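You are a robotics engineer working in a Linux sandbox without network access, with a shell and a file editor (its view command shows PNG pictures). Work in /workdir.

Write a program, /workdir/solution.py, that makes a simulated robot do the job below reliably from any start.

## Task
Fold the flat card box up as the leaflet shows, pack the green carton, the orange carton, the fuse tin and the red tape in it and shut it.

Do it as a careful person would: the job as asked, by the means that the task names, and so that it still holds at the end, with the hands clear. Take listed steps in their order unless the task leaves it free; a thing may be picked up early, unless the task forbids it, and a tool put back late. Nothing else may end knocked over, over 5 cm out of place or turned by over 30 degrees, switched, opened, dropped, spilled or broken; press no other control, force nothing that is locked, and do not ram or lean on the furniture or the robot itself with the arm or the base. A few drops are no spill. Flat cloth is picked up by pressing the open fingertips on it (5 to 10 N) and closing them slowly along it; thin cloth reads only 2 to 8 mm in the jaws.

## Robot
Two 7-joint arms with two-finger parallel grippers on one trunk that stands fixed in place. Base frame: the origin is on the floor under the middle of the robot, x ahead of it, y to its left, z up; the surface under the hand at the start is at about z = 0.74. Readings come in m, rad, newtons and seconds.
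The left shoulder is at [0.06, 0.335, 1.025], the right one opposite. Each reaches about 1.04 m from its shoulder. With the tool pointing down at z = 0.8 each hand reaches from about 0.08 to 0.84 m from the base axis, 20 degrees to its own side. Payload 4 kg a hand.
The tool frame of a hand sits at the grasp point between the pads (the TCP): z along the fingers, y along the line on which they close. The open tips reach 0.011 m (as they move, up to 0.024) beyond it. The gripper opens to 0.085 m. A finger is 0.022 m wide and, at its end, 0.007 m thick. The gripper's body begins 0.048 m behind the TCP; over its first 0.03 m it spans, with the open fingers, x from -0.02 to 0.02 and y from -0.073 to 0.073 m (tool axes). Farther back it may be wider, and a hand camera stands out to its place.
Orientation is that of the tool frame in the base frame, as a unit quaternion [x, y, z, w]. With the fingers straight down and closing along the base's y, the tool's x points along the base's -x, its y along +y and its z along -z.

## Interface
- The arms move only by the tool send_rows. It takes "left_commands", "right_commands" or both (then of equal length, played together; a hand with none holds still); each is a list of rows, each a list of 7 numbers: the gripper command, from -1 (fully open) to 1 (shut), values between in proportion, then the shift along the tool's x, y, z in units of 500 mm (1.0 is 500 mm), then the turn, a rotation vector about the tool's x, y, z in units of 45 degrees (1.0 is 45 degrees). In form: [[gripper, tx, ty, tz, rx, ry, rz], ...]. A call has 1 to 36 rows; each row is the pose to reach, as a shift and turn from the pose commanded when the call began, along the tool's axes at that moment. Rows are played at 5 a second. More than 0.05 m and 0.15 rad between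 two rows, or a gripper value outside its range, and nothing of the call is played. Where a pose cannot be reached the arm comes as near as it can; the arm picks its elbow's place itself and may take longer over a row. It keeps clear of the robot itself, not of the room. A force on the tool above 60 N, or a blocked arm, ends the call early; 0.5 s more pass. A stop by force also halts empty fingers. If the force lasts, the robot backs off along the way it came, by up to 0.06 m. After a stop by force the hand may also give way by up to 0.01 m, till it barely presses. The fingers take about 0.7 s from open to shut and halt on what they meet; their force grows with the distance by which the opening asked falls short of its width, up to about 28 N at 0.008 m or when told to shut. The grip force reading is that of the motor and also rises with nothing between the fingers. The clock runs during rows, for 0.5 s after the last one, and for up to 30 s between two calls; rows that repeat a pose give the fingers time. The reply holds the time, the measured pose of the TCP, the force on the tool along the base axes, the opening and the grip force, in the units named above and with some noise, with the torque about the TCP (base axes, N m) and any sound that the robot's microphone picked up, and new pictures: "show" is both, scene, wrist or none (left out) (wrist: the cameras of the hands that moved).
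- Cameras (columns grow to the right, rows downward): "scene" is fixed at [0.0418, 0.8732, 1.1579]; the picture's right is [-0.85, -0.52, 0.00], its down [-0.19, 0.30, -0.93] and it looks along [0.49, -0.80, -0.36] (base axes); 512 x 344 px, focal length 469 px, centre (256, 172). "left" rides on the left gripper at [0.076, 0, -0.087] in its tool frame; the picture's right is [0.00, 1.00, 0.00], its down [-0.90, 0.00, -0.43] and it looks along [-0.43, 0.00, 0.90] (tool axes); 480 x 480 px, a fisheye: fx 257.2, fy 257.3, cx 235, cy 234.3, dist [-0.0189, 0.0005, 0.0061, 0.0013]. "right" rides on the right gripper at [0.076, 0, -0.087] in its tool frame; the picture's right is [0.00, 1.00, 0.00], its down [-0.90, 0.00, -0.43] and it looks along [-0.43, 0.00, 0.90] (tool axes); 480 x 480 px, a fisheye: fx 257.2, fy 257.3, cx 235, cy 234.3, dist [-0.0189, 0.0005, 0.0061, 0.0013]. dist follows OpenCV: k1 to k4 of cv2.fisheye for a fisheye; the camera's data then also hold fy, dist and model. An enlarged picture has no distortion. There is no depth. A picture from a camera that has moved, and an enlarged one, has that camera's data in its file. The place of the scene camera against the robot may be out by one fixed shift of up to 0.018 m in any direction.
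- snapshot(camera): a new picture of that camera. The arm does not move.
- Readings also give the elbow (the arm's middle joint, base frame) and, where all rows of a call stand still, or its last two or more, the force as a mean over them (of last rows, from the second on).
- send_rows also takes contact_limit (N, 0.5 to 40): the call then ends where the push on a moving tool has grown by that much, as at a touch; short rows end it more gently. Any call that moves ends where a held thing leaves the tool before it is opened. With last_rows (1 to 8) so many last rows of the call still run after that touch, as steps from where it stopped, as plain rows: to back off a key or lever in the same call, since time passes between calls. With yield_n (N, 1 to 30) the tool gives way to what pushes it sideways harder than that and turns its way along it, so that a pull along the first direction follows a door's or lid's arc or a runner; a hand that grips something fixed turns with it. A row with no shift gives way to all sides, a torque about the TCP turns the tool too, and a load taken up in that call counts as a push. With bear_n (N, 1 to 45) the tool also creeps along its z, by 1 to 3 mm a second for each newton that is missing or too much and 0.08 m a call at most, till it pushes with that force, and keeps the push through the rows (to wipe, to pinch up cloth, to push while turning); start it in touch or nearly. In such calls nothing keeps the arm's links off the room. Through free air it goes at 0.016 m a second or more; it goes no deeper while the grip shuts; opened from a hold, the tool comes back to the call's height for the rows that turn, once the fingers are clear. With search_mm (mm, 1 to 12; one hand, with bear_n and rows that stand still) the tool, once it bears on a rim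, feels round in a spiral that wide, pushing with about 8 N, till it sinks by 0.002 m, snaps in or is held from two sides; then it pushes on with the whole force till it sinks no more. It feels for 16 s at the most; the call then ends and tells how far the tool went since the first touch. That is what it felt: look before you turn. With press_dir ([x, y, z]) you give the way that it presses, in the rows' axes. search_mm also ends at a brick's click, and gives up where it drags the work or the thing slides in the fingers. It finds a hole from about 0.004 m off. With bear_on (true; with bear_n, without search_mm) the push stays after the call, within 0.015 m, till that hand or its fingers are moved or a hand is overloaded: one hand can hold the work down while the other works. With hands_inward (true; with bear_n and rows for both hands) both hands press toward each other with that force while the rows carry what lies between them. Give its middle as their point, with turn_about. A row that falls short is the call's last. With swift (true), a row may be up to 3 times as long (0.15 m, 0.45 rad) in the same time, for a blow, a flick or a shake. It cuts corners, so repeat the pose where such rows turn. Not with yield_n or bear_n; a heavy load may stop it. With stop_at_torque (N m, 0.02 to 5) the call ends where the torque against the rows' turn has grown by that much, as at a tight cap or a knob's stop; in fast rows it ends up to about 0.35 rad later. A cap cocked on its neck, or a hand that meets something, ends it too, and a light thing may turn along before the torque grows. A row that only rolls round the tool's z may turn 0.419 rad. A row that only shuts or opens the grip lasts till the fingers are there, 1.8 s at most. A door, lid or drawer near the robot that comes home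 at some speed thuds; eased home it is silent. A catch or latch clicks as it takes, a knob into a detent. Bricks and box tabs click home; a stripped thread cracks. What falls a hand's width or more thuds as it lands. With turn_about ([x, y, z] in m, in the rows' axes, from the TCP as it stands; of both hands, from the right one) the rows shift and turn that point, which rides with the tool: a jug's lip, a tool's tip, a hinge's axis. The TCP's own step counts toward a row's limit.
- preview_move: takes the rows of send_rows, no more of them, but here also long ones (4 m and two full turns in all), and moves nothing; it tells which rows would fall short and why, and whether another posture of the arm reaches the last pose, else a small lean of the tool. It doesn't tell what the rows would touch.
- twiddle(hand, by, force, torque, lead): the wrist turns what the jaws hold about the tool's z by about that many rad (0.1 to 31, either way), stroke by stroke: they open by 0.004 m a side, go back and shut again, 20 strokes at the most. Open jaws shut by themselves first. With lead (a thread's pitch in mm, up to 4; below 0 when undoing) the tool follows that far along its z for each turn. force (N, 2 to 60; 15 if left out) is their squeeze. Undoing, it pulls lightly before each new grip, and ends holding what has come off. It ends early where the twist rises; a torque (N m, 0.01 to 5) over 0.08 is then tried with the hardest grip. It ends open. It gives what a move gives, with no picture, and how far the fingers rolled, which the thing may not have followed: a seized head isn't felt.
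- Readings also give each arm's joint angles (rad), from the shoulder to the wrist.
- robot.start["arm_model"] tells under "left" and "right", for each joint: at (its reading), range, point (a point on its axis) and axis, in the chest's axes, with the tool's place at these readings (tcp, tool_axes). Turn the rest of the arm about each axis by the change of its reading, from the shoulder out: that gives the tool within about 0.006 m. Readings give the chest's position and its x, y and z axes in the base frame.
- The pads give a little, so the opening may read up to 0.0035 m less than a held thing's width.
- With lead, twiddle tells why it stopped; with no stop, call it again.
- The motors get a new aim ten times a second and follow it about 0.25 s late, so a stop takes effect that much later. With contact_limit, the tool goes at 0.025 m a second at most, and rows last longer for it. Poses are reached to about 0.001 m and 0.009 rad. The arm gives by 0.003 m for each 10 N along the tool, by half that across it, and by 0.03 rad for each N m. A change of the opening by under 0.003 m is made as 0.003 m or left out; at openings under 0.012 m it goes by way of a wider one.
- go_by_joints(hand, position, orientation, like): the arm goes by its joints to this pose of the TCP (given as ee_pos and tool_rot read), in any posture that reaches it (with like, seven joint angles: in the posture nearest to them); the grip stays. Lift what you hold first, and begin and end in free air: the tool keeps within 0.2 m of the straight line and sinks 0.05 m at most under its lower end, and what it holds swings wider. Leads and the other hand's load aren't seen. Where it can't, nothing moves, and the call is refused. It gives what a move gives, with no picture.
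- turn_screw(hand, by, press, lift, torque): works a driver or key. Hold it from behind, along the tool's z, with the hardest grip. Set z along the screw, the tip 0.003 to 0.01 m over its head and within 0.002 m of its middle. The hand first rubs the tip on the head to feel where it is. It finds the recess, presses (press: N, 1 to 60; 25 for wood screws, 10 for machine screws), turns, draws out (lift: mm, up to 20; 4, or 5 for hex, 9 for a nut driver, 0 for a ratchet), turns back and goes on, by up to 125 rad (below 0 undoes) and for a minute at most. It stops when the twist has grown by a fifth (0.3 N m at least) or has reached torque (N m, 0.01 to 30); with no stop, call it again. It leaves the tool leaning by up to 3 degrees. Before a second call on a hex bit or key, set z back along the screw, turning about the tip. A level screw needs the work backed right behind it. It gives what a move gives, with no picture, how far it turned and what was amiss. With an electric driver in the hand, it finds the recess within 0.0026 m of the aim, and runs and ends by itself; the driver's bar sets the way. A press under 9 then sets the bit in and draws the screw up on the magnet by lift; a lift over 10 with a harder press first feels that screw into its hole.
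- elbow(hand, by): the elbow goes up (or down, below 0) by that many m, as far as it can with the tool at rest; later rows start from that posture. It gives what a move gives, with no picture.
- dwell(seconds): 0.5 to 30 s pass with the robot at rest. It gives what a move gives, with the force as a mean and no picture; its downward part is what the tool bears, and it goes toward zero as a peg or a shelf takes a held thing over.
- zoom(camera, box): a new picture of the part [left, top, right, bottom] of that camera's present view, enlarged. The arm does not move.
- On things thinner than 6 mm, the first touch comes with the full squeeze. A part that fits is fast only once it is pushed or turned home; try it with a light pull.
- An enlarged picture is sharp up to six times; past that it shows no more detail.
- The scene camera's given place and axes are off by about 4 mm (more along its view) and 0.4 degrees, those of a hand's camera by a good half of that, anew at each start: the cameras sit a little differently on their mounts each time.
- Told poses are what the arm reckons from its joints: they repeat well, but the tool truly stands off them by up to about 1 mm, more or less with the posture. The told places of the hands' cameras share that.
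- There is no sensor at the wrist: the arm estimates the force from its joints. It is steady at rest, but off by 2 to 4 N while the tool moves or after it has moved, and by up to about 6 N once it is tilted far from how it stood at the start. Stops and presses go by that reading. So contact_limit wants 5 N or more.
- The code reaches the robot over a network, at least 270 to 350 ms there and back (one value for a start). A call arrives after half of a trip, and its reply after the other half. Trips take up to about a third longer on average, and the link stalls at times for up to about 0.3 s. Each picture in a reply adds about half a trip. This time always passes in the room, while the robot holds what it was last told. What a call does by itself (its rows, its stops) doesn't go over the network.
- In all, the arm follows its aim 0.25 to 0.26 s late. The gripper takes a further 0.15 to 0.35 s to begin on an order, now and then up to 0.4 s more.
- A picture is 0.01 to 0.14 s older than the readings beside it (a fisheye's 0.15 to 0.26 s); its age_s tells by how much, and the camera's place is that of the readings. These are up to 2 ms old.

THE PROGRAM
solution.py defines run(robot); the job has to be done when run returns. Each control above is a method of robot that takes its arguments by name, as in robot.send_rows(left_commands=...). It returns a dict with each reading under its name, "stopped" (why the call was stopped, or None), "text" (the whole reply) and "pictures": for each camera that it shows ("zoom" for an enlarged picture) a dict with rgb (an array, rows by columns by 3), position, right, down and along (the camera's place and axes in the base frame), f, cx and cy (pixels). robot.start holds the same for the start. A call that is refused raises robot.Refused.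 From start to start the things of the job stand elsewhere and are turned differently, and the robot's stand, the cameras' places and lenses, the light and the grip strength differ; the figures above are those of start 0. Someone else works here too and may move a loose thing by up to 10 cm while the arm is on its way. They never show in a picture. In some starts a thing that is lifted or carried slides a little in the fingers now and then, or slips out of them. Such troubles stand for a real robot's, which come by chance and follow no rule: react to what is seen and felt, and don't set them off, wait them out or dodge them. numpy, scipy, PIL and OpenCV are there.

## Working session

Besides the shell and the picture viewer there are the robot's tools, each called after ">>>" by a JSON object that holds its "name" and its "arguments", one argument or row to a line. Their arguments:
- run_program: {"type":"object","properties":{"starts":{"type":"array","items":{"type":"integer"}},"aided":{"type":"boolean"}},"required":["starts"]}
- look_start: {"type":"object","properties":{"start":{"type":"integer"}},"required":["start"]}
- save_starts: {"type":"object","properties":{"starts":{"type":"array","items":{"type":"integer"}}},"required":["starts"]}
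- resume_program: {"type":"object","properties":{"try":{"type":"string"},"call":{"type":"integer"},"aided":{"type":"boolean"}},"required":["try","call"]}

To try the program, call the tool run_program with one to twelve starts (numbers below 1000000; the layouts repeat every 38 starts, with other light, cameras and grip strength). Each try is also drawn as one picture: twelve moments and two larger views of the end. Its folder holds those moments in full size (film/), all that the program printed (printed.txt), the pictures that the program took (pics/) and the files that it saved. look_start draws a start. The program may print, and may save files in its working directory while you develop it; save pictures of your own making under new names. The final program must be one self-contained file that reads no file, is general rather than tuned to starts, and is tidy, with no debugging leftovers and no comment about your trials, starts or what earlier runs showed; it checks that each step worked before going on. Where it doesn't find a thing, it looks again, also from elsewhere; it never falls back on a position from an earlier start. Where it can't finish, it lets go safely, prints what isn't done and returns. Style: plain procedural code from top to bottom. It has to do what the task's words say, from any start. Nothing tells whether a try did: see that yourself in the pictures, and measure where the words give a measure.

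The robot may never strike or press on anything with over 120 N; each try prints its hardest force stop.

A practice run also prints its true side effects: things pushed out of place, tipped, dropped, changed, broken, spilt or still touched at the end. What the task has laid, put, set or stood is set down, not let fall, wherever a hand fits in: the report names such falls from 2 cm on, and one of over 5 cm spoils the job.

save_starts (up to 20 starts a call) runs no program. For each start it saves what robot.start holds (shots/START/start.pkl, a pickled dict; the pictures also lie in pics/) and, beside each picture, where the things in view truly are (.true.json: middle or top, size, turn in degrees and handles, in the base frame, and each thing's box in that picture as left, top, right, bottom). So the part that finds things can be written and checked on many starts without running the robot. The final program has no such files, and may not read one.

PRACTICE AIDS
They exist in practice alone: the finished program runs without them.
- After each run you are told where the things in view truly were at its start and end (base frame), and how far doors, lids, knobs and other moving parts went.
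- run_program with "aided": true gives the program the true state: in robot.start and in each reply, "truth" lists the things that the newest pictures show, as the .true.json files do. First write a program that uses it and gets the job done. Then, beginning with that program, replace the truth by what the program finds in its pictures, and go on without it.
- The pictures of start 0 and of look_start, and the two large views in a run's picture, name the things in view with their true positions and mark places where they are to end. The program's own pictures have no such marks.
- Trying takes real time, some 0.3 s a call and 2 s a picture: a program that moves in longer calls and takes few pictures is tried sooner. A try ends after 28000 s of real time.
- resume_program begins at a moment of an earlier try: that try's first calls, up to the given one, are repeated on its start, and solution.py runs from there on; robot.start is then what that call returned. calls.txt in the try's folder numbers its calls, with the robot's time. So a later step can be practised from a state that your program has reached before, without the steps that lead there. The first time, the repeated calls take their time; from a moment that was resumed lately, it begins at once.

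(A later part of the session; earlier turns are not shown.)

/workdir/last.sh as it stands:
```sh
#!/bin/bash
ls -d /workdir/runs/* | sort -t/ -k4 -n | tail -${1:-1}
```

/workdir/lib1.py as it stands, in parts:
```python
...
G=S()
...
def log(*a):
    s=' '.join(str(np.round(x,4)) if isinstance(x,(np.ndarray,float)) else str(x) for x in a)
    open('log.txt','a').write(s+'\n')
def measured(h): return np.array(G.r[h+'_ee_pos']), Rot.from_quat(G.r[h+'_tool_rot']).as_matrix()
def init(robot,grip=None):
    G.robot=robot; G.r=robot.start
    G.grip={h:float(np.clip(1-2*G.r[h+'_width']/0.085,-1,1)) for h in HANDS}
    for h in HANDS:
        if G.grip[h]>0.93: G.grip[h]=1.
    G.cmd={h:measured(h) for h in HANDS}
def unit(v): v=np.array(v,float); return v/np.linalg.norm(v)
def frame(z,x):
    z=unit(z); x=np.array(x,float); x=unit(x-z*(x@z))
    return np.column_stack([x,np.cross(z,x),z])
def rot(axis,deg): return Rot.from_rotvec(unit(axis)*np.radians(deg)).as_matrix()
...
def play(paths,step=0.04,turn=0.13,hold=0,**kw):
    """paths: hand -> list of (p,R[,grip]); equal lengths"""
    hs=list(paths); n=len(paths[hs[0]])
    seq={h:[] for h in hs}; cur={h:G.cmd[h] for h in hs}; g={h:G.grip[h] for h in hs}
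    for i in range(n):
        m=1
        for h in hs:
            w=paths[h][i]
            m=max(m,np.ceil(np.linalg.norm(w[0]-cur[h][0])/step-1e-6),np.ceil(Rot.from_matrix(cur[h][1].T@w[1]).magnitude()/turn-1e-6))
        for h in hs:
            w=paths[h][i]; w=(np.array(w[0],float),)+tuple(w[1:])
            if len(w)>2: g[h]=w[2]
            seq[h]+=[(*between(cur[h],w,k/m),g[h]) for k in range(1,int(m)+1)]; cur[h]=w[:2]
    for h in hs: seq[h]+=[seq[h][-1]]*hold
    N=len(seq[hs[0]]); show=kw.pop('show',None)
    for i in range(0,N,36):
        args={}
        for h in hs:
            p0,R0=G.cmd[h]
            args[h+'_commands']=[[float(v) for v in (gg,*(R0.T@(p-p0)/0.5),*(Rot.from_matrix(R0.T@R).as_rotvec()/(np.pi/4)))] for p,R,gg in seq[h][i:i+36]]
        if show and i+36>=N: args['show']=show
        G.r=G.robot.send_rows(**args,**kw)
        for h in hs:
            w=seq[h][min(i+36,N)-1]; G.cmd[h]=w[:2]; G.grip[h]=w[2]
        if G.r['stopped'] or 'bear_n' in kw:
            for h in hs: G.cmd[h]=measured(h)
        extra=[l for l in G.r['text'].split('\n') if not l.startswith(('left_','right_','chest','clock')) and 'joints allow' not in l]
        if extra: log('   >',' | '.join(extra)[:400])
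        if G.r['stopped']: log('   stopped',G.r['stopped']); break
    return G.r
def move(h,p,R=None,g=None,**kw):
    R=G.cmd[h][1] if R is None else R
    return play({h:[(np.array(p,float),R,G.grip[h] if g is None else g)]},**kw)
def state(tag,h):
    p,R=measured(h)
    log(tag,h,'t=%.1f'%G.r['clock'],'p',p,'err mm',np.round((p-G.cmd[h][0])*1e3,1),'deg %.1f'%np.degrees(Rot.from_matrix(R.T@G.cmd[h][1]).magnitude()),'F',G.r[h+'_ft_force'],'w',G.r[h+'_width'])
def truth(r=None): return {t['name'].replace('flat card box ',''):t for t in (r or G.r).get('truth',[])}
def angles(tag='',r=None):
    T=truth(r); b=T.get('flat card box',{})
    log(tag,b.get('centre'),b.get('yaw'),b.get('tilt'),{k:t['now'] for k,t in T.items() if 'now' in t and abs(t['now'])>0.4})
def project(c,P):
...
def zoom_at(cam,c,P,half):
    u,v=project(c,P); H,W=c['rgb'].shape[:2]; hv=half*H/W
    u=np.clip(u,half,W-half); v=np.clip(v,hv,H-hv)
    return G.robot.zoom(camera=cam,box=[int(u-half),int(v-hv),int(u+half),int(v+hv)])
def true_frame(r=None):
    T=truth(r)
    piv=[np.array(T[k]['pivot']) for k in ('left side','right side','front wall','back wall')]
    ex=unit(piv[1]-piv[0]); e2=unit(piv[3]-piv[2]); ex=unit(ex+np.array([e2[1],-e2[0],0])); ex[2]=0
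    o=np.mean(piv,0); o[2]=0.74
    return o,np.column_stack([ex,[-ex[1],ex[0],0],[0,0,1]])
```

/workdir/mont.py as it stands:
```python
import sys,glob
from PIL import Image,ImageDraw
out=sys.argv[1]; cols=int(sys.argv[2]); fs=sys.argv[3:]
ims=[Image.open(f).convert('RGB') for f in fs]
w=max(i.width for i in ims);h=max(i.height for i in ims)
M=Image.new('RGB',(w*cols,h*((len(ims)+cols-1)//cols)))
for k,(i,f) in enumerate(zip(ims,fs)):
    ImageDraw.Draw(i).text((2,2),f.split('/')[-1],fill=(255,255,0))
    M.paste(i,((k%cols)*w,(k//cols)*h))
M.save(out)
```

View /tmp/a.png

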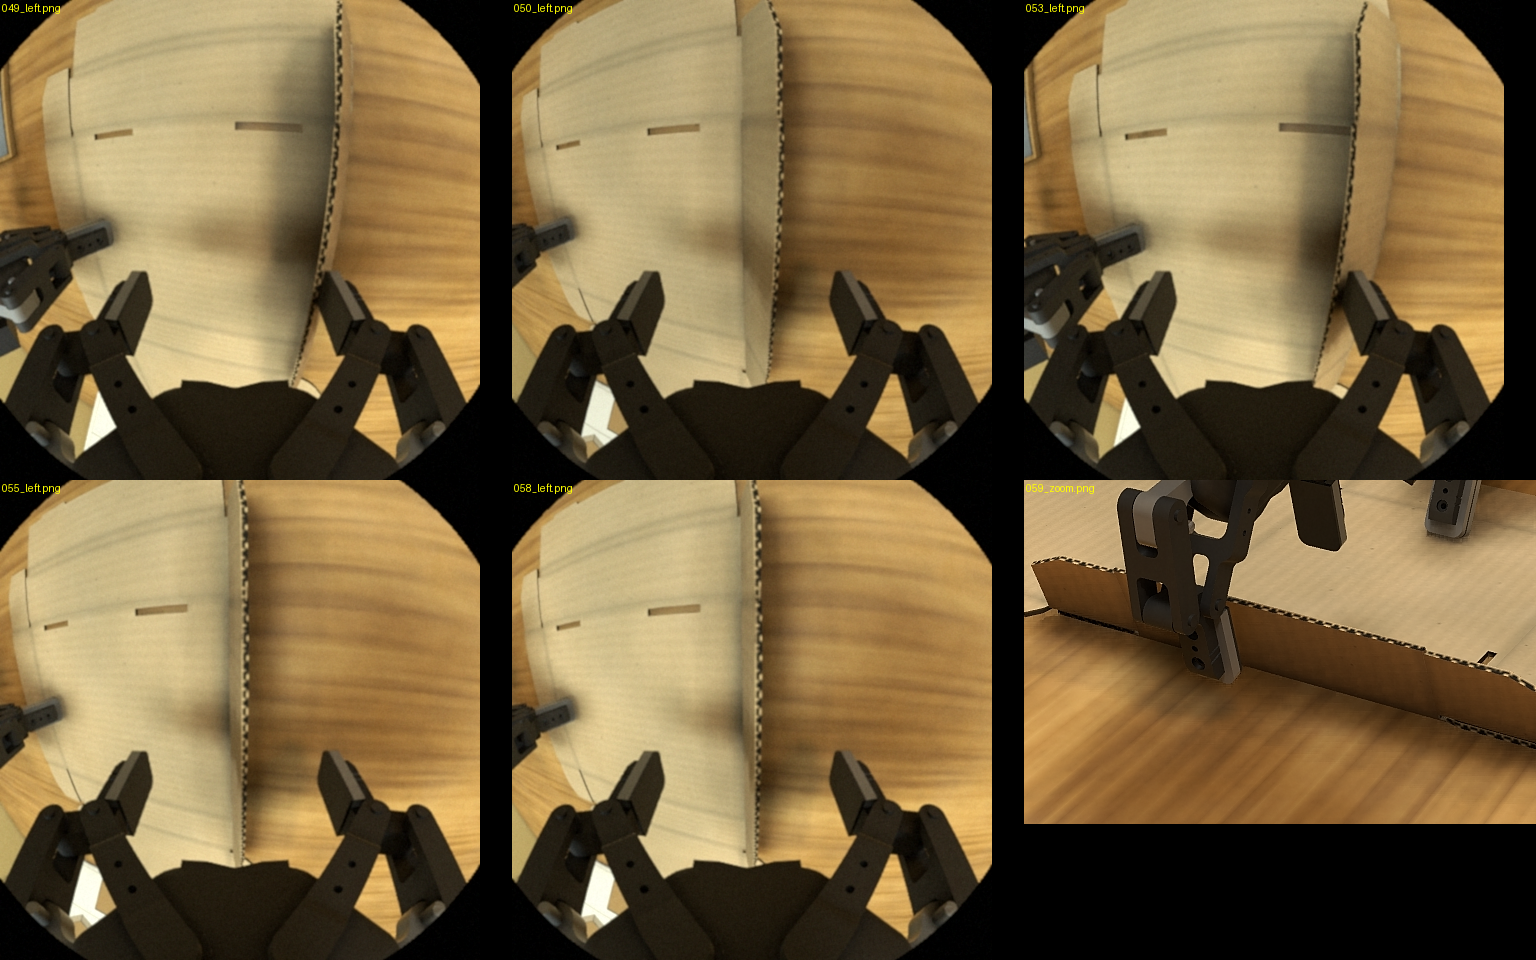

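```bash
cd /workdir
cat > ops1.py <<'E'
UP=np.array([0,0,1.])
TIP=0.024; T=0.0027
def W(x,y,z=0.): return G.o+G.B@np.array([x,y,z])
def V(x,y,z=0.): return G.B@np.array([x,y,z])
def lean(toward,deg,xdir):
    """tool pointing down, its top leaning toward a horizontal direction"""
    t=unit(toward); a=np.radians(deg)
    return frame(-(UP*np.cos(a)+t*np.sin(a)),xdir)
def tip(p,R,g=1.): return np.array(p)-R[:,2]*TIP,R,g
def relocate(h=None):
    if h: G.r=G.robot.snapshot(camera=h)
    T_=truth(); b=T_['flat card box']
    if all(k in T_ for k in ('left side','right side','front wall','back wall')): G.o,G.B=true_frame()
    else:
        G.o=np.array([*b['centre'][:2],0.74]); G.B=rot(UP,b['yaw'])
def lift(h,z=0.87,**kw):
    p,R=G.cmd[h]
    if p[2]<z: move(h,[p[0],p[1],z],**kw)
def hold(h,p,R,n=25):
    lift(h)
    t=tip(p,R)
    play({h:[(np.array([*t[0][:2],max(0.87,t[0][2])]),R,1.),tip(p+UP*0.008,R)]})
    move(h,G.cmd[h][0],hold=7,bear_n=n,bear_on=True,press_dir=list(R.T@-UP)); state('hold',h)
def pry(h,H,u,L,xdir,top=45,N=15):
    """H hinge point on the table, u outward"""
    R=lean(u,5,xdir); s=np.sign(R[:,1]@u)
    edge=np.array([0,0.0425*s,0.011])
    at=lambda d,z: (H+u*d+UP*z-R@edge,R,-1.)
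    lift(h)
    play({h:[at(L+0.009,0.11),at(L+0.009,0.006)]},hold=1)
    play({h:[at(L+0.009,-0.005)]},step=0.002,contact_limit=6)
    p,Rm=measured(h); z0=(p+Rm@edge-H)[2]+0.0003
    play({h:[at(L+0.009,z0+0.0002),at(L+0.003,z0)]},hold=2,step=0.003)
    f0=np.array(G.r[h+'_ft_force'])@u
    play({h:[at(L-0.007,z0)]},hold=3,step=0.003); state('push',h)
    p,Rm=measured(h); e=(p+Rm@edge-H)@u; f=np.array(G.r[h+'_ft_force'])@u-f0
    off=np.clip((e-L+0.007)*N/max(f,1),0.005,0.013)
    log('z0',z0,'edge',e,'f',f,'off',off)
    r=e-off
    play({h:[at(r,z0)]+[at(r*np.cos(a),z0+(r+0.004)*np.sin(a)) for a in np.radians(np.linspace(0,top,10)[1:])]},hold=1,step=0.003,show='wrist'); state('pried',h); angles()
    a=np.radians(top)
    play({h:[at((L+0.004)*np.cos(a),z0+(L+0.002)*np.sin(a)),at(L+0.012,L*0.9)]},step=0.006,show='wrist'); angles('set')
def overfold(h,H,u,L,xdir,a0=14,top=172,tilt=20,d=0.009):
    R=lean(u,tilt,xdir); back=R[:,1]*np.sign(R[:,1]@u)
    def at(c): return tip(c+back*0.0075,R)
    pts=[]
    for a in np.radians(np.arange(a0,top+1,(top-a0)/20)):
        e=u*np.cos(a)+UP*np.sin(a); n=u*np.sin(a)-UP*np.cos(a)
        c=H+UP*T/2+n*T/2+e*L+(R[:,2]*d if a<np.radians(90-tilt) else -e*d)
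        c=c+n*max(0,-(back@n)*0.013)
        c[2]=max(c[2],H[2]+0.006)
        pts.append(at(c))
    c0=H+u*(L+0.012)
    play({h:[at(c0+UP*0.04),at(c0+UP*0.006)]},hold=1)
    play({h:pts},step=0.01,hold=3,show='wrist'); state('over',h); angles()
    play({h:[at(H-u*0.012+UP*0.05),at(H+u*0.02+UP*0.065)]},step=0.01,hold=2,show='wrist'); angles('set')
def ear(h,sx,sy,R,top=150,r=0.036,z=0.016):
    C=W(sx*0.0965,sy*0.0785,z); pts=[]
    for a in np.radians(np.linspace(0,top,16)):
        e=V(-sx*np.sin(a),sy*np.cos(a)); n=V(sx*np.cos(a),sy*np.sin(a))
        sup=abs(n@R[:,0])*0.011+abs(n@R[:,1])*0.010+T/2
        pts.append(C+e*r+n*sup)
    s=pts[0]+V(sx*0.018,0)
    play({h:[tip(s+UP*0.06,R),tip(s,R)]})
    play({h:[tip(p,R) for p in pts]},step=0.012,hold=1,show='wrist'); state('ear',h); angles()
    play({h:[tip(p,R) for p in pts[::-1][:9:2]]+[tip(pts[7]+UP*0.06,R)]},step=0.02,show='wrist'); angles('set')
E
cat > prog.py <<'E'
def run(robot):
    init(robot)
    sc=robot.start['pictures']['scene']
    relocate()
    X,Y=V(1,0),V(0,1)
    for h,o,sx in (('left','right',-1),('right','left',1)):
        lift(h); move(h,W(sx*0.16,0,0.15),lean(sx*X,10,-Y))
        hold(o,W(-sx*0.03,0,T),lean(-sx*X,20,-Y))
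        pry(h,W(sx*0.0965,0),sx*X,0.045,-Y)
        overfold(h,W(sx*0.0965,0),sx*X,0.045,-Y)
        relocate()
        zoom_at('scene',sc,W(0,0,0.02),100)
    for h,o,sx in (('right','left',1),('left','right',-1)):
        if sx<0:
            lift(h); move(h,W(sx*0.16,0,0.15),lean(sx*X,10,-Y))
            hold(o,W(-sx*0.03,0,T),lean(-sx*X,20,-Y))
        for sy in (-1,1): ear(h,sx,sy,lean(sx*X,12,-Y))
        relocate()
    zoom_at('scene',sc,W(0,0,0.02),100)
E
cat lib1.py ops1.py prog.py > solution.py
```

```text
(no output)
```

>>> {"name": "run_program", "arguments": {
  "starts": [8],
  "aided": true
}}

```text
start 8: the program ran to its end; ended at 124 s after 46 calls; force stops 1, the hardest at 60 N; side effects: spares is still touched; picture: runs/012_start8/film.png
truly, at the start (base frame, m): flat card box middle [0.524, 0.063, 0.741], turned -93.0 degrees; green carton middle [0.407, -0.323, 0.765], turned -88.0 degrees; flat card box inside top [0.525, 0.063, 0.743], turned -93.0 degrees; orange carton middle [0.323, -0.325, 0.763], turned -88.0 degrees; fuse tin middle [0.404, -0.206, 0.761], turned -178.0 degrees; red tape middle [0.32, -0.208, 0.76], turned -178.0 degrees; flat card box inner wall middle [0.368, 0.07, 0.741], turned to 0.0 degrees (shut 90.0, open 0.0); flat card box wall top middle [0.393, 0.069, 0.741], turned to -0.0 degrees (shut 90.0, open 0.0); flat card box front wall middle [0.419, 0.068, 0.741], turned to -0.0 degrees (shut 90.0, open 0.0); flat card box right front ear middle [0.411, -0.051, 0.741], turned to -0.0 degrees (shut 90.0, open 0.0); small goods board middle [0.363, -0.262, 0.745], turned -178.0 degrees; flat card box left front ear middle [0.422, 0.187, 0.741], turned to -0.0 degrees (shut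 90.0, open 0.0); flat card box right side middle [0.518, -0.056, 0.741], turned to 0.0 degrees (shut 90.0, open 0.0); flat card box left side middle [0.529, 0.182, 0.741], turned to 0.0 degrees (shut 90.0, open 0.0); flat card box back wall middle [0.628, 0.058, 0.741], turned to -0.0 degrees (shut 90.0, open 0.0); flat card box right back ear middle [0.622, -0.06, 0.741], turned to 0.0 degrees (shut 90.0, open 0.0)
truly, at the end (base frame, m): flat card box middle [0.53, 0.06, 0.741], turned -90.0 degrees; green carton middle [0.407, -0.323, 0.765], turned -88.0 degrees; flat card box inside top [0.531, 0.06, 0.743], turned -90.0 degrees; orange carton middle [0.323, -0.325, 0.763], turned -88.0 degrees; fuse tin middle [0.404, -0.206, 0.761], turned -178.0 degrees; red tape middle [0.32, -0.208, 0.76], turned -178.0 degrees; flat card box right side middle [0.529, -0.043, 0.763], turned to 73.3 degrees (shut 90.0, open 0.0); flat card box left back ear middle [0.614, 0.139, 0.77], turned to 77.1 degrees (shut 90.0, open 0.0); flat card box right back ear middle [0.611, -0.019, 0.77], turned to 81.1 degrees (shut 90.0, open 0.0); flat card box right front ear middle [0.444, -0.015, 0.771], turned to 76.6 degrees (shut 90.0, open 0.0); flat card box back wall middle [0.634, 0.06, 0.741], turned to 0.0 degrees (shut 90.0, open 0.0); flat card box front wall middle [0.425, 0.061, 0.742], turned to 0.4 degrees (shut 90.0, open 0.0); flat card box left side middle [0.53, 0.163, 0.763], turned to 73.5 degrees (shut 90.0, open 0.0); flat card box wall top middle [0.399, 0.061, 0.742], turned to 0.0 degrees (shut 90.0, open 0.0); flat card box left front ear middle [0.448, 0.137, 0.771], turned to 81.8 degrees (shut 90.0, open 0.0); flat card box left lid wing middle [0.736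, 0.169, 0.742], turned to 0.0 degrees (shut 90.0, open 0.0)
truly, parts that move: flat card box inner wall turns from 90 (shut) to 0 (open) degrees: 0 at the start, 0 to 0 on the way, -0 at the end; flat card box wall top turns from 90 (shut) to 0 (open) degrees: -0 at the start, -0 to -0 on the way, 0 at the end; flat card box front wall turns from 90 (shut) to 0 (open) degrees: -0 at the start, -0 to 0.4 on the way, 0.4 at the end; flat card box right front ear turns from 90 (shut) to 0 (open) degrees: -0 at the start, -28.8 to 145.5 on the way, 76.6 at the end; flat card box left front ear turns from 90 (shut) to 0 (open) degrees: -0 at the start, -31.2 to 150.5 on the way, 81.8 at the end; flat card box right side turns from 90 (shut) to 0 (open) degrees: 0 at the start, 0 to 147.4 on the way, 73.3 at the end; flat card box left side turns from 90 (shut) to 0 (open) degrees: 0 at the start, 0 to 148.1 on the way, 73.5 at the end; flat card box back wall turns from 90 (shut) to 0 (open) degrees: -0 at the start, -0 to 0.1 on the way, 0 at the end
```

```bash
cd /workdir; d=$(./last.sh); grep -v 'stopped in row' $d/log.txt; tail -1 $d/calls.txt; python3 mont.py /tmp/a.png 3 $(ls $d/pics/*zoom.png | tail -3)
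```

```text
hold right t=8.2 p [0.5219 0.0248 0.7653] err mm [0. 0. 0.] deg 0.0 F [-7.1, -4.4, 24.8] w 0.0
push left t=16.9 p [0.528  0.1625 0.7547] err mm [ 0.   6.5 -0.6] deg 0.5 F [0.9, 8.1, 1.3] w 0.0853
z0 0.0006 edge 0.0446 f 7.4954 off 0.013
pried left t=21.7 p [0.5283 0.1502 0.781 ] err mm [1.1 9.8 0.6] deg 1.0 F [2.0, 14.5, 2.1] w 0.0855
 [0.525, 0.061, 0.741] -92.0 0 {'left side': 36.9}
set [0.525, 0.061, 0.741] -92.0 0 {'left side': 14.2}
over left t=32.2 p [0.528  0.1417 0.7802] err mm [0.8 2.1 9.8] deg 0.2 F [-2.6, 8.7, 19.2] w 0.0
 [0.525, 0.061, 0.741] -92.0 0 {'left side': 148.1, 'left back ear': -31.1, 'left front ear': -31.2}
set [0.525, 0.061, 0.741] -92.0 0 {'left side': 78.4, 'left front ear': -17.6, 'left back ear': -17.6}
hold left t=45.3 p [0.5268 0.0989 0.7653] err mm [0. 0. 0.] deg 0.0 F [-4.1, 4.8, 24.9] w 0.0
push right t=53.5 p [ 0.5229 -0.0392  0.7543] err mm [ 1.6 -6.9  0.9] deg 0.7 F [-1.9, -7.2, 7.2] w 0.0855
z0 -0.0012 edge 0.045 f 4.343 off 0.013
pried right t=58.3 p [ 0.5241 -0.0288  0.7777] err mm [  2.  -11.9  -1.2] deg 1.0 F [-1.6, -14.0, 4.0] w 0.0855
 [0.527, 0.063, 0.741] -93.0 0 {'right side': 32.0, 'left side': 78.3, 'left back ear': -17.6, 'left front ear': -17.6}
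set [0.527, 0.063, 0.741] -93.0 0 {'right side': 11.2, 'left side': 78.3, 'left back ear': -17.6, 'left front ear': -17.6}
over right t=69.4 p [ 0.5244 -0.0186  0.7802] err mm [ 2.3 -2.8  9.8] deg 0.8 F [-5.6, -6.5, 17.9] w 0.0
 [0.527, 0.063, 0.741] -93.0 0 {'right side': 147.4, 'left side': 78.3, 'right back ear': -28.8, 'right front ear': -28.8, 'left back ear': -17.6, 'left front ear': -17.6}
set [0.527, 0.063, 0.741] -93.0 0 {'left side': 78.3, 'right side': 78.0, 'right back ear': -14.6, 'left back ear': -17.6, 'right front ear': -14.5, 'left front ear': -17.6}
ear right t=79.7 p [ 0.4689 -0.0042  0.7793] err mm [ 0.7  0.3 -0.2] deg 0.5 F [-0.1, 0.9, 1.1] w 0.0
 [0.528, 0.063, 0.741] -93.0 0 {'right front ear': 145.5, 'left side': 78.3, 'right side': 74.1, 'left back ear': -17.6, 'left front ear': -17.6, 'right back ear': -10.2}
set [0.528, 0.063, 0.741] -93.0 0 {'left side': 78.3, 'right front ear': 76.8, 'left back ear': -17.6, 'left front ear': -17.6, 'right side': 73.6, 'right back ear': -10.2}
ear right t=90.1 p [ 0.579  -0.01    0.7784] err mm [ 0.9 -0.2 -1.1] deg 0.5 F [0.6, 1.8, 0.3] w 0.0
 [0.529, 0.064, 0.741] -92.0 0 {'right back ear': 150.0, 'right side': 73.2, 'left side': 78.3, 'left back ear': -17.6, 'left front ear': -17.6, 'right front ear': 76.7}
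set [0.529, 0.063, 0.741] -92.0 0 {'left side': 78.3, 'right back ear': 81.2, 'left back ear': -17.6, 'right side': 73.3, 'left front ear': -17.6, 'right front ear': 76.7}
hold right t=102.9 p [0.5294 0.025  0.7652] err mm [0. 0. 0.] deg 0.0 F [-8.4, -4.2, 26.1] w 0.0
   > stops so far: 1, the hardest at 60 N
ear left t=110.5 p [0.4765 0.1348 0.7794] err mm [-0.1 -0.7 -0.1] deg 0.2 F [2.2, -0.7, -1.2] w 0.0
 [0.531, 0.06, 0.741] -91.0 0 {'left front ear': 150.5, 'left side': 73.0, 'right side': 73.3, 'right back ear': 81.1, 'right front ear': 76.6, 'left back ear': -17.0}
   > stops so far: 1, the hardest at 60 N
set [0.531, 0.06, 0.741] -91.0 0 {'right side': 73.3, 'left front ear': 81.9, 'right back ear': 81.1, 'right front ear': 76.6, 'left side': 73.0, 'left back ear': -17.0}
   > stops so far: 1, the hardest at 60 N
   > stops so far: 1, the hardest at 60 N
ear left t=120.3 p [0.5862 0.1317 0.7798] err mm [-0.3 -0.2  0.3] deg 0.2 F [1.9, -0.5, -0.1] w 0.0
 [0.53, 0.06, 0.741] -90.0 0 {'left back ear': 145.9, 'left side': 74.0, 'right side': 73.3, 'right back ear': 81.1, 'right front ear': 76.6, 'left front ear': 81.8}
   > stops so far: 1, the hardest at 60 N
set [0.53, 0.06, 0.741] -90.0 0 {'right side': 73.3, 'left back ear': 77.1, 'right back ear': 81.1, 'right front ear': 76.6, 'left side': 73.5, 'left front ear': 81.8}
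46 123.5 s zoom
```

View /tmp/a.png

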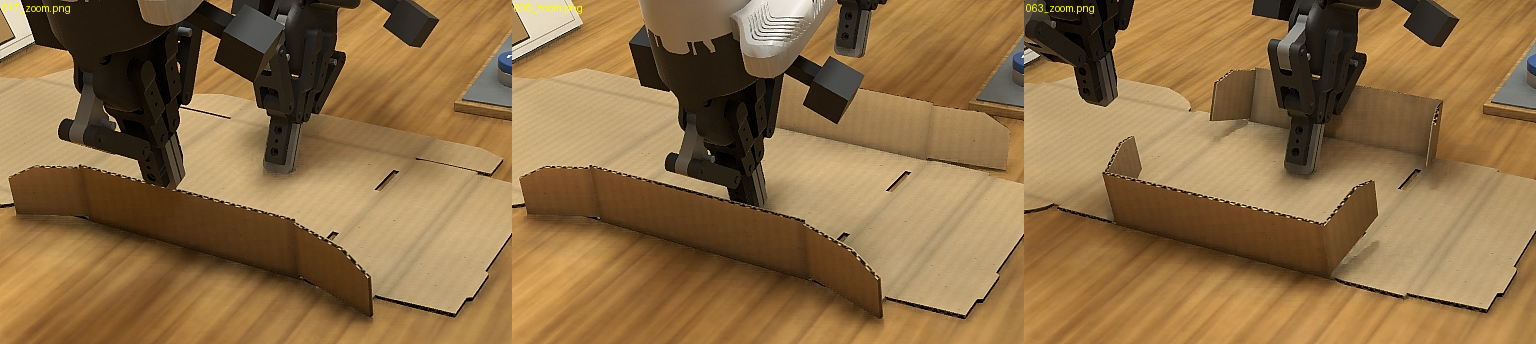

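```bash
cd /workdir; d=$(./last.sh); grep -n 'stopped stopped' $d/log.txt | cut -c1-300; sed -n 34,46p $d/calls.txt; ls $d/film; python3 mont.py /tmp/a.png 3 $(ls $d/film/*.png | tail -6)
```

```text
3:   stopped stopped in row 6 (left hand): the force on the tool changed by as much as was asked; the commanded pose now lies on the row's line, as far along as the tool got
14:   stopped stopped in row 3 (right hand): the force on the tool changed by as much as was asked; the commanded pose now lies on the row's line, as far along as the tool got
31:   stopped stopped in row 6 (left hand): the force on the tool passed its limit at 60 N (the readings are from after the stop); the commanded pose is now the measured one
34 92.8 s send_rows
35 94.6 s send_rows
36 97.1 s send_rows
37 98.3 s send_rows
38 100.5 s send_rows
39 102.9 s send_rows
40 105.1 s send_rows
41 110.5 s send_rows
42 113.2 s send_rows
43 115.8 s send_rows
44 120.3 s send_rows
45 123.0 s send_rows
46 123.5 s zoom
00_0s.png
01_13s.png
02_22s.png
03_38s.png
04_49s.png
05_58s.png
06_69s.png
07_75s.png
08_90s.png
09_103s.png
10_111s.png
11_124s.png
```

View /tmp/a.png

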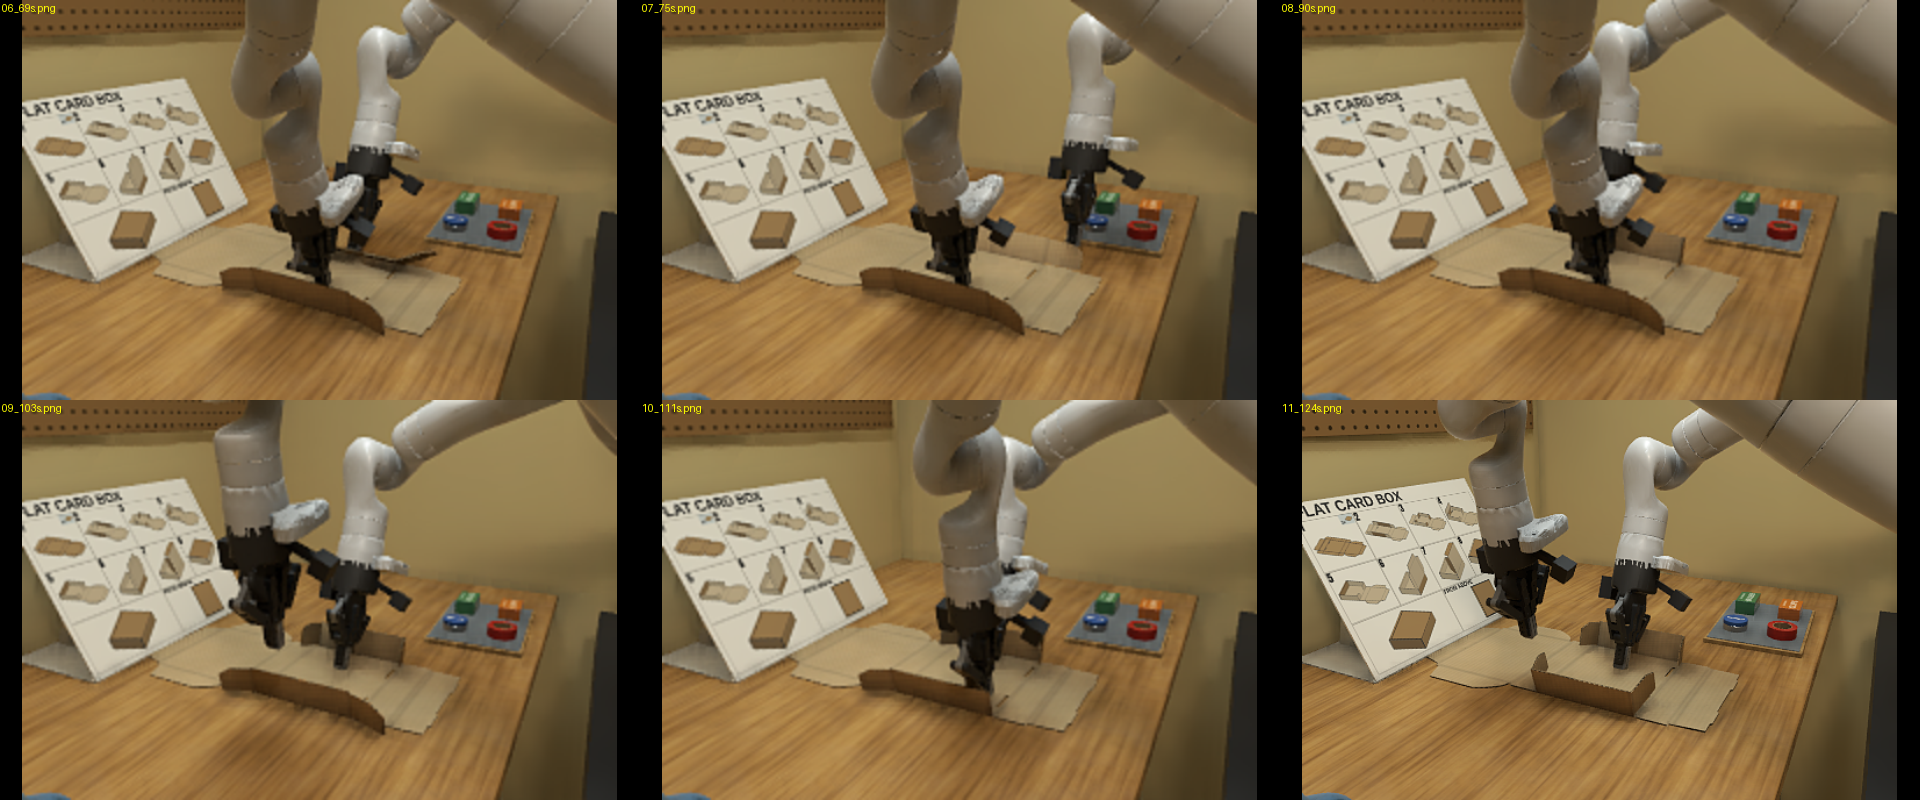

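```bash
cd /workdir; cat >> ops1.py <<'E'
def grip_of(w): return 1-2*w/0.085
def reach_of(w):
    dy=0.037-(0.085-w)/2
    return 0.011+np.sqrt(0.0575**2-dy**2)-0.044
def roll_front(h,x0=0.0):
    X,Y=V(1,0),V(0,1)
    def pose(th,rho,tilt,w,d=0.009):
        R=lean(-Y,tilt,X); fwd=R[:,1]*np.sign(R[:,1]@Y)
        dirn=lambda a: -Y*np.cos(np.radians(a))+UP*np.sin(np.radians(a))
        e=dirn(th+rho); n=dirn(th+rho-90)
        c=W(x0,-0.0815,T/2)+dirn(th)*0.045+dirn(th+rho/2)*0.006+e*0.045+n*T/2
        c=c+(R[:,2]*d if th+rho<90-tilt else -e*d)
        c=c+n*max(0,(fwd@n)*(0.0065 if w>0.004 else 0.013))
        c[2]=max(c[2],0.746)
        return c-fwd*(w/2+0.0070)-R[:,2]*reach_of(w),R,grip_of(w)
    R=lean(-Y,20,X)
    c0=W(x0,-0.198)
    play({h:[tip(c0+UP*0.04,R),tip(c0+UP*0.006,R)]},hold=1)
    play({h:[pose(t,14+t*0.3,20,0) for t in np.linspace(0,90,13)]},step=0.012,hold=2,show='both'); state('up',h); angles()
    play({h:[pose(90,41+49*t,20-20*t,0.035*t) for t in np.linspace(0,1,9)]},step=0.008,hold=2,show='both'); state('rolled',h); angles()
    R=lean(-Y,0,X)
    at=lambda w,z: (W(x0,-0.0832+w/2,z+reach_of(w)),R,grip_of(w))
    play({h:[at(0.035,0.04),at(0.033,0.012)]},step=0.004,hold=2,show='both'); state('down',h); angles()
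    play({h:[at(w,0.008) for w in (0.028,0.024,0.02,0.016,0.013)]},step=0.004,hold=3,show='both'); state('squeeze',h); angles()
    play({h:[at(0.0087,0.008)[:2]+(1.,)]},step=0.004,hold=6,show='both'); state('pinch',h); angles()
    play({h:[at(0.0087,0.008)[:2]+(grip_of(0.03),)]},hold=4)
    lift(h,0.86,show='both'); angles('set')
E
cat > prog.py <<'E'
def run(robot):
    init(robot)
    sc=pickle.load(open('/workdir/shots/8/start.pkl','rb'))['pictures']['scene']
    G.r=robot.dwell(seconds=0.5); relocate('left')
    X,Y=V(1,0),V(0,1)
    lift('left'); lift('right'); move('right',W(0.1,-0.18,0.15),lean(-Y,5,X))
    hold('left',W(-0.03,0.035,T),lean(-X+Y*0.5,20,-Y))
    relocate('left')
    pry('right',W(0,-0.1295),-Y,0.0483,X)
    relocate()
    roll_front('right')
    zoom_at('scene',sc,W(0,0,0.02),100)
E
python3 - <<'E'
s=open('/workdir/lib1.py').read()
s=s.replace("    G.robot=robot; G.r=robot.start\n","    G.robot=robot; G.r=robot.start\n    if 'left_ee_pos' not in G.r: G.r=robot.dwell(seconds=0.5)\n")
s=s.replace("and 'joints allow' not in l]","and 'joints allow' not in l and 'stops so far' not in l and 'stopped in row' not in l]")
s=s.replace("log('   stopped',G.r['stopped']); break","log('   stopped',G.r['stopped'][:75]); break")
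s=s.replace("{k:t['now'] for k,t in T.items() if 'now' in t and abs(t['now'])>0.4})","' '.join('%s=%.0f'%(''.join(w[0] for w in k.split()).upper() if k.count(' ') else k,t['now']) for k,t in sorted(T.items()) if 'now' in t and abs(t['now'])>0.6))")
open('/workdir/lib1.py','w').write(s)
E
cat lib1.py ops1.py prog.py > solution.py
```

```text
(no output)
```

>>> {"name": "resume_program", "arguments": {
  "try": "runs/012_start8",
  "call": 45,
  "aided": true
}}

```text
start 8: the program ran to its end; ended at 180 s after 23 calls; force stops 1, the hardest at 60 N; side effects: spares is still touched; picture: runs/013_start8/film.png
truly, at the start (base frame, m): flat card box middle [0.524, 0.063, 0.741], turned -93.0 degrees; green carton middle [0.407, -0.323, 0.765], turned -88.0 degrees; flat card box inside top [0.525, 0.063, 0.743], turned -93.0 degrees; orange carton middle [0.323, -0.325, 0.763], turned -88.0 degrees; fuse tin middle [0.404, -0.206, 0.761], turned -178.0 degrees; red tape middle [0.32, -0.208, 0.76], turned -178.0 degrees; flat card box inner wall middle [0.368, 0.07, 0.741], turned to 0.0 degrees (shut 90.0, open 0.0); flat card box wall top middle [0.393, 0.069, 0.741], turned to -0.0 degrees (shut 90.0, open 0.0); flat card box front wall middle [0.419, 0.068, 0.741], turned to -0.0 degrees (shut 90.0, open 0.0); flat card box right front ear middle [0.411, -0.051, 0.741], turned to -0.0 degrees (shut 90.0, open 0.0); small goods board middle [0.363, -0.262, 0.745], turned -178.0 degrees; flat card box left front ear middle [0.422, 0.187, 0.741], turned to -0.0 degrees (shut 90.0, open 0.0); flat card box right side middle [0.518, -0.056, 0.741], turned to 0.0 degrees (shut 90.0, open 0.0); flat card box left side middle [0.529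, 0.182, 0.741], turned to 0.0 degrees (shut 90.0, open 0.0); flat card box back wall middle [0.628, 0.058, 0.741], turned to -0.0 degrees (shut 90.0, open 0.0); flat card box right back ear middle [0.622, -0.06, 0.741], turned to 0.0 degrees (shut 90.0, open 0.0)
truly, at the end (base frame, m): flat card box middle [0.536, 0.059, 0.741], turned -90.0 degrees; green carton middle [0.407, -0.323, 0.765], turned -88.0 degrees; flat card box inside top [0.537, 0.059, 0.743], turned -90.0 degrees; orange carton middle [0.323, -0.325, 0.763], turned -88.0 degrees; fuse tin middle [0.404, -0.206, 0.761], turned -178.0 degrees; red tape middle [0.32, -0.208, 0.76], turned -178.0 degrees; flat card box left back ear middle [0.62, 0.137, 0.77], turned to 77.1 degrees (shut 90.0, open 0.0); flat card box left side middle [0.536, 0.162, 0.763], turned to 73.5 degrees (shut 90.0, open 0.0); flat card box back wall middle [0.64, 0.058, 0.741], turned to 0.0 degrees (shut 90.0, open 0.0); flat card box left front ear middle [0.454, 0.135, 0.771], turned to 81.8 degrees (shut 90.0, open 0.0); flat card box right front ear middle [0.451, -0.017, 0.771], turned to 76.6 degrees (shut 90.0, open 0.0); flat card box front wall middle [0.432, 0.059, 0.742], turned to 0.3 degrees (shut 90.0, open 0.0); flat card box right back ear middle [0.617, -0.021, 0.77], turned to 81.1 degrees (shut 90.0, open 0.0); flat card box wall top middle [0.406, 0.059, 0.742], turned to -0.1 degrees (shut 90.0, open 0.0); flat card box inner wall middle [0.38, 0.06, 0.742], turned to -0.0 degrees (shut 90.0, open 0.0); flat card box right side middle [0.535, -0.044, 0.763], turned to 73.3 degrees (shut 90.0, open 0.0)
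truly, parts that move: flat card box inner wall turns from 90 (shut) to 0 (open) degrees: 0 at the start, 0 to 12.6 on the way, -0 at the end; flat card box wall top turns from 90 (shut) to 0 (open) degrees: -0 at the start, -0.1 to 13.3 on the way, -0.1 at the end; flat card box front wall turns from 90 (shut) to 0 (open) degrees: -0 at the start, -0 to 5.7 on the way, 0.3 at the end; flat card box right front ear turns from 90 (shut) to 0 (open) degrees: -0 at the start, -28.8 to 145.5 on the way, 76.6 at the end; flat card box left front ear turns from 90 (shut) to 0 (open) degrees: -0 at the start, -31.2 to 150.5 on the way, 81.8 at the end; flat card box right side turns from 90 (shut) to 0 (open) degrees: 0 at the start, 0 to 147.4 on the way, 73.3 at the end; flat card box left side turns from 90 (shut) to 0 (open) degrees: 0 at the start, 0 to 148.1 on the way, 73.5 at the end; flat card box back wall turns from 90 (shut) to 0 (open) degrees: -0 at the start, -0 to 0.1 on the way, 0 at the end
```

```bash
cd /workdir; d=$(./last.sh); cat $d/log.txt; tail -1 $d/calls.txt; python3 mont.py /tmp/a.png 3 $(ls $d/pics/*right.png | tail -6)
```

```text
hold left t=135.4 p [0.5685 0.0974 0.7667] err mm [0. 0. 0.] deg 0.0 F [-5.1, 5.2, 24.9] w 0.0
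   stopped stopped in row 5 (right hand): the force on the tool changed by as much as 
push right t=144.5 p [0.3974 0.0613 0.7545] err mm [-2.7  0.1 -0.6] deg 0.4 F [-4.9, 0.2, 3.6] w 0.0853
z0 0.0004 edge 0.0441 f 5.096 off 0.0082
pried right t=149.5 p [0.4087 0.0611 0.7828] err mm [-7.3 -0.  -0.5] deg 1.2 F [-11.8, -1.7, 2.2] w 0.0855
 [0.536, 0.059, 0.741] -90.0 0 FW=6 IW=13 LBE=77 LFE=82 LS=74 RBE=81 RFE=77 RS=73 WT=13
set [0.536, 0.059, 0.741] -90.0 0 LBE=77 LFE=82 LS=74 RBE=81 RFE=77 RS=73
up right t=162.2 p [0.4652 0.0603 0.8408] err mm [1.4 0.9 0.4] deg 0.2 F [-0.4, 0.5, -0.3] w 0.0
 [0.536, 0.059, 0.741] -90.0 0 LBE=77 LFE=82 LS=74 RBE=81 RFE=77 RS=73
rolled right t=165.6 p [0.4705 0.0603 0.8155] err mm [0.8 0.9 0.3] deg 0.2 F [-0.2, 0.6, 0.6] w 0.0351
 [0.536, 0.059, 0.741] -90.0 0 LBE=77 LFE=82 LS=74 RBE=81 RFE=77 RS=73
down right t=169.4 p [0.4696 0.0599 0.7755] err mm [0.8 0.5 0.1] deg 0.2 F [0.3, -1.1, -0.5] w 0.0323
 [0.536, 0.059, 0.741] -90.0 0 LBE=77 LFE=82 LS=74 RBE=81 RFE=77 RS=73
squeeze right t=172.4 p [0.4596 0.0601 0.7727] err mm [0.8 0.7 0.2] deg 0.3 F [-0.5, -0.1, 0.5] w 0.0127
 [0.536, 0.059, 0.741] -90.0 0 LBE=77 LFE=82 LS=74 RBE=81 RFE=77 RS=73
pinch right t=175.0 p [0.458  0.0603 0.773 ] err mm [1.3 0.8 0.5] deg 0.2 F [-0.8, 0.2, -0.4] w 0.0
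 [0.536, 0.059, 0.741] -90.0 0 LBE=77 LFE=82 LS=74 RBE=81 RFE=77 RS=73
set [0.536, 0.059, 0.741] -90.0 0 LBE=77 LFE=82 LS=74 RBE=81 RFE=77 RS=73
68 179.9 s zoom
```

View /tmp/a.png

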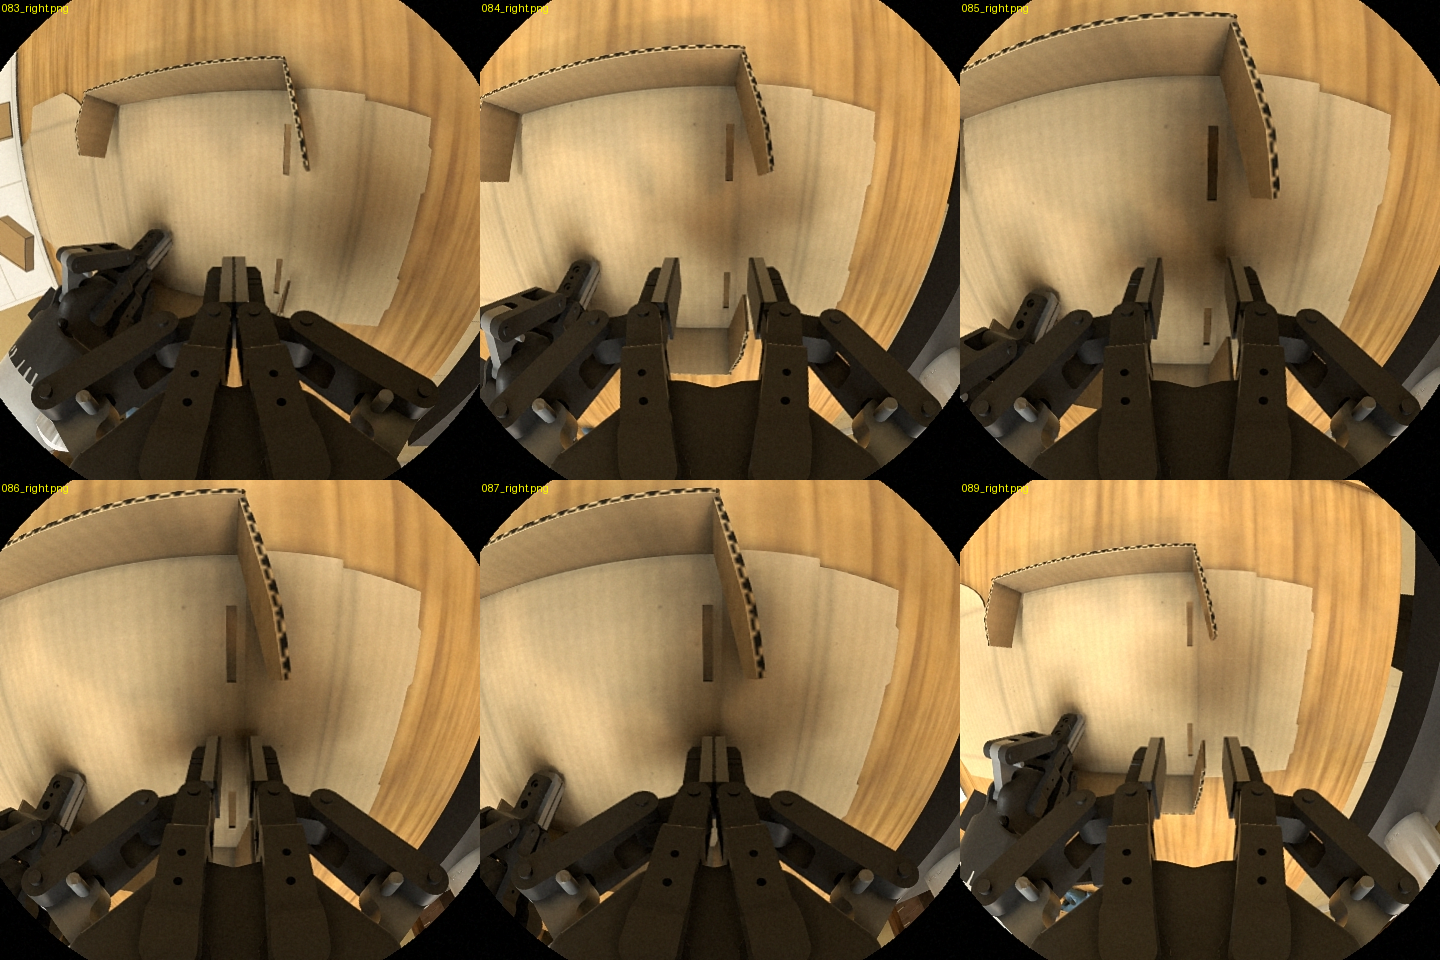

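```bash
cd /workdir; python3 - <<'E'
s=open('/workdir/ops1.py').read()
s=s.replace("""def hold(h,p,R,n=25):""","""def hold(h,p,R,n=25,side=np.zeros(3)):""")
s=s.replace("""press_dir=list(R.T@-UP)); state('hold',h)
""","""press_dir=list(R.T@-UP)); state('hold',h)
    f=np.array(G.r[h+'_ft_force'])-side; f[2]=0
    move(h,G.cmd[h][0]+f*0.0006,hold=3,bear_n=n,bear_on=True,press_dir=list(R.T@-UP)); state('hold',h)
""")
s=s.replace("""    off=np.clip((e-L+0.007)*N/max(f,1),0.005,0.013)
""","""    off=np.clip((e-L+0.007)*N/max(f,1),N/2200,N/1150)
""")
s=s.replace("z0+(r+0.004)*np.sin(a))","z0+(r+off*0.3)*np.sin(a))")
s=s.replace("pose(t,14+t*0.3,20,0) for t in np.linspace(0,90,13)","pose(t,(t-10)*0.5,20,0) for t in np.linspace(10,90,13)")
open('/workdir/ops1.py','w').write(s)
s=open('/workdir/prog.py').read()
s=s.replace("pry('right',W(0,-0.1295),-Y,0.0483,X)","pry('right',W(0,-0.0815),-Y,0.0963,X,top=40,N=9)")
s=s.replace("lean(-X+Y*0.5,20,-Y))","lean(-X+Y*0.5,20,-Y),side=Y*2)")
open('/workdir/prog.py','w').write(s)
E
cat lib1.py ops1.py prog.py > solution.py
```

```text
(no output)
```

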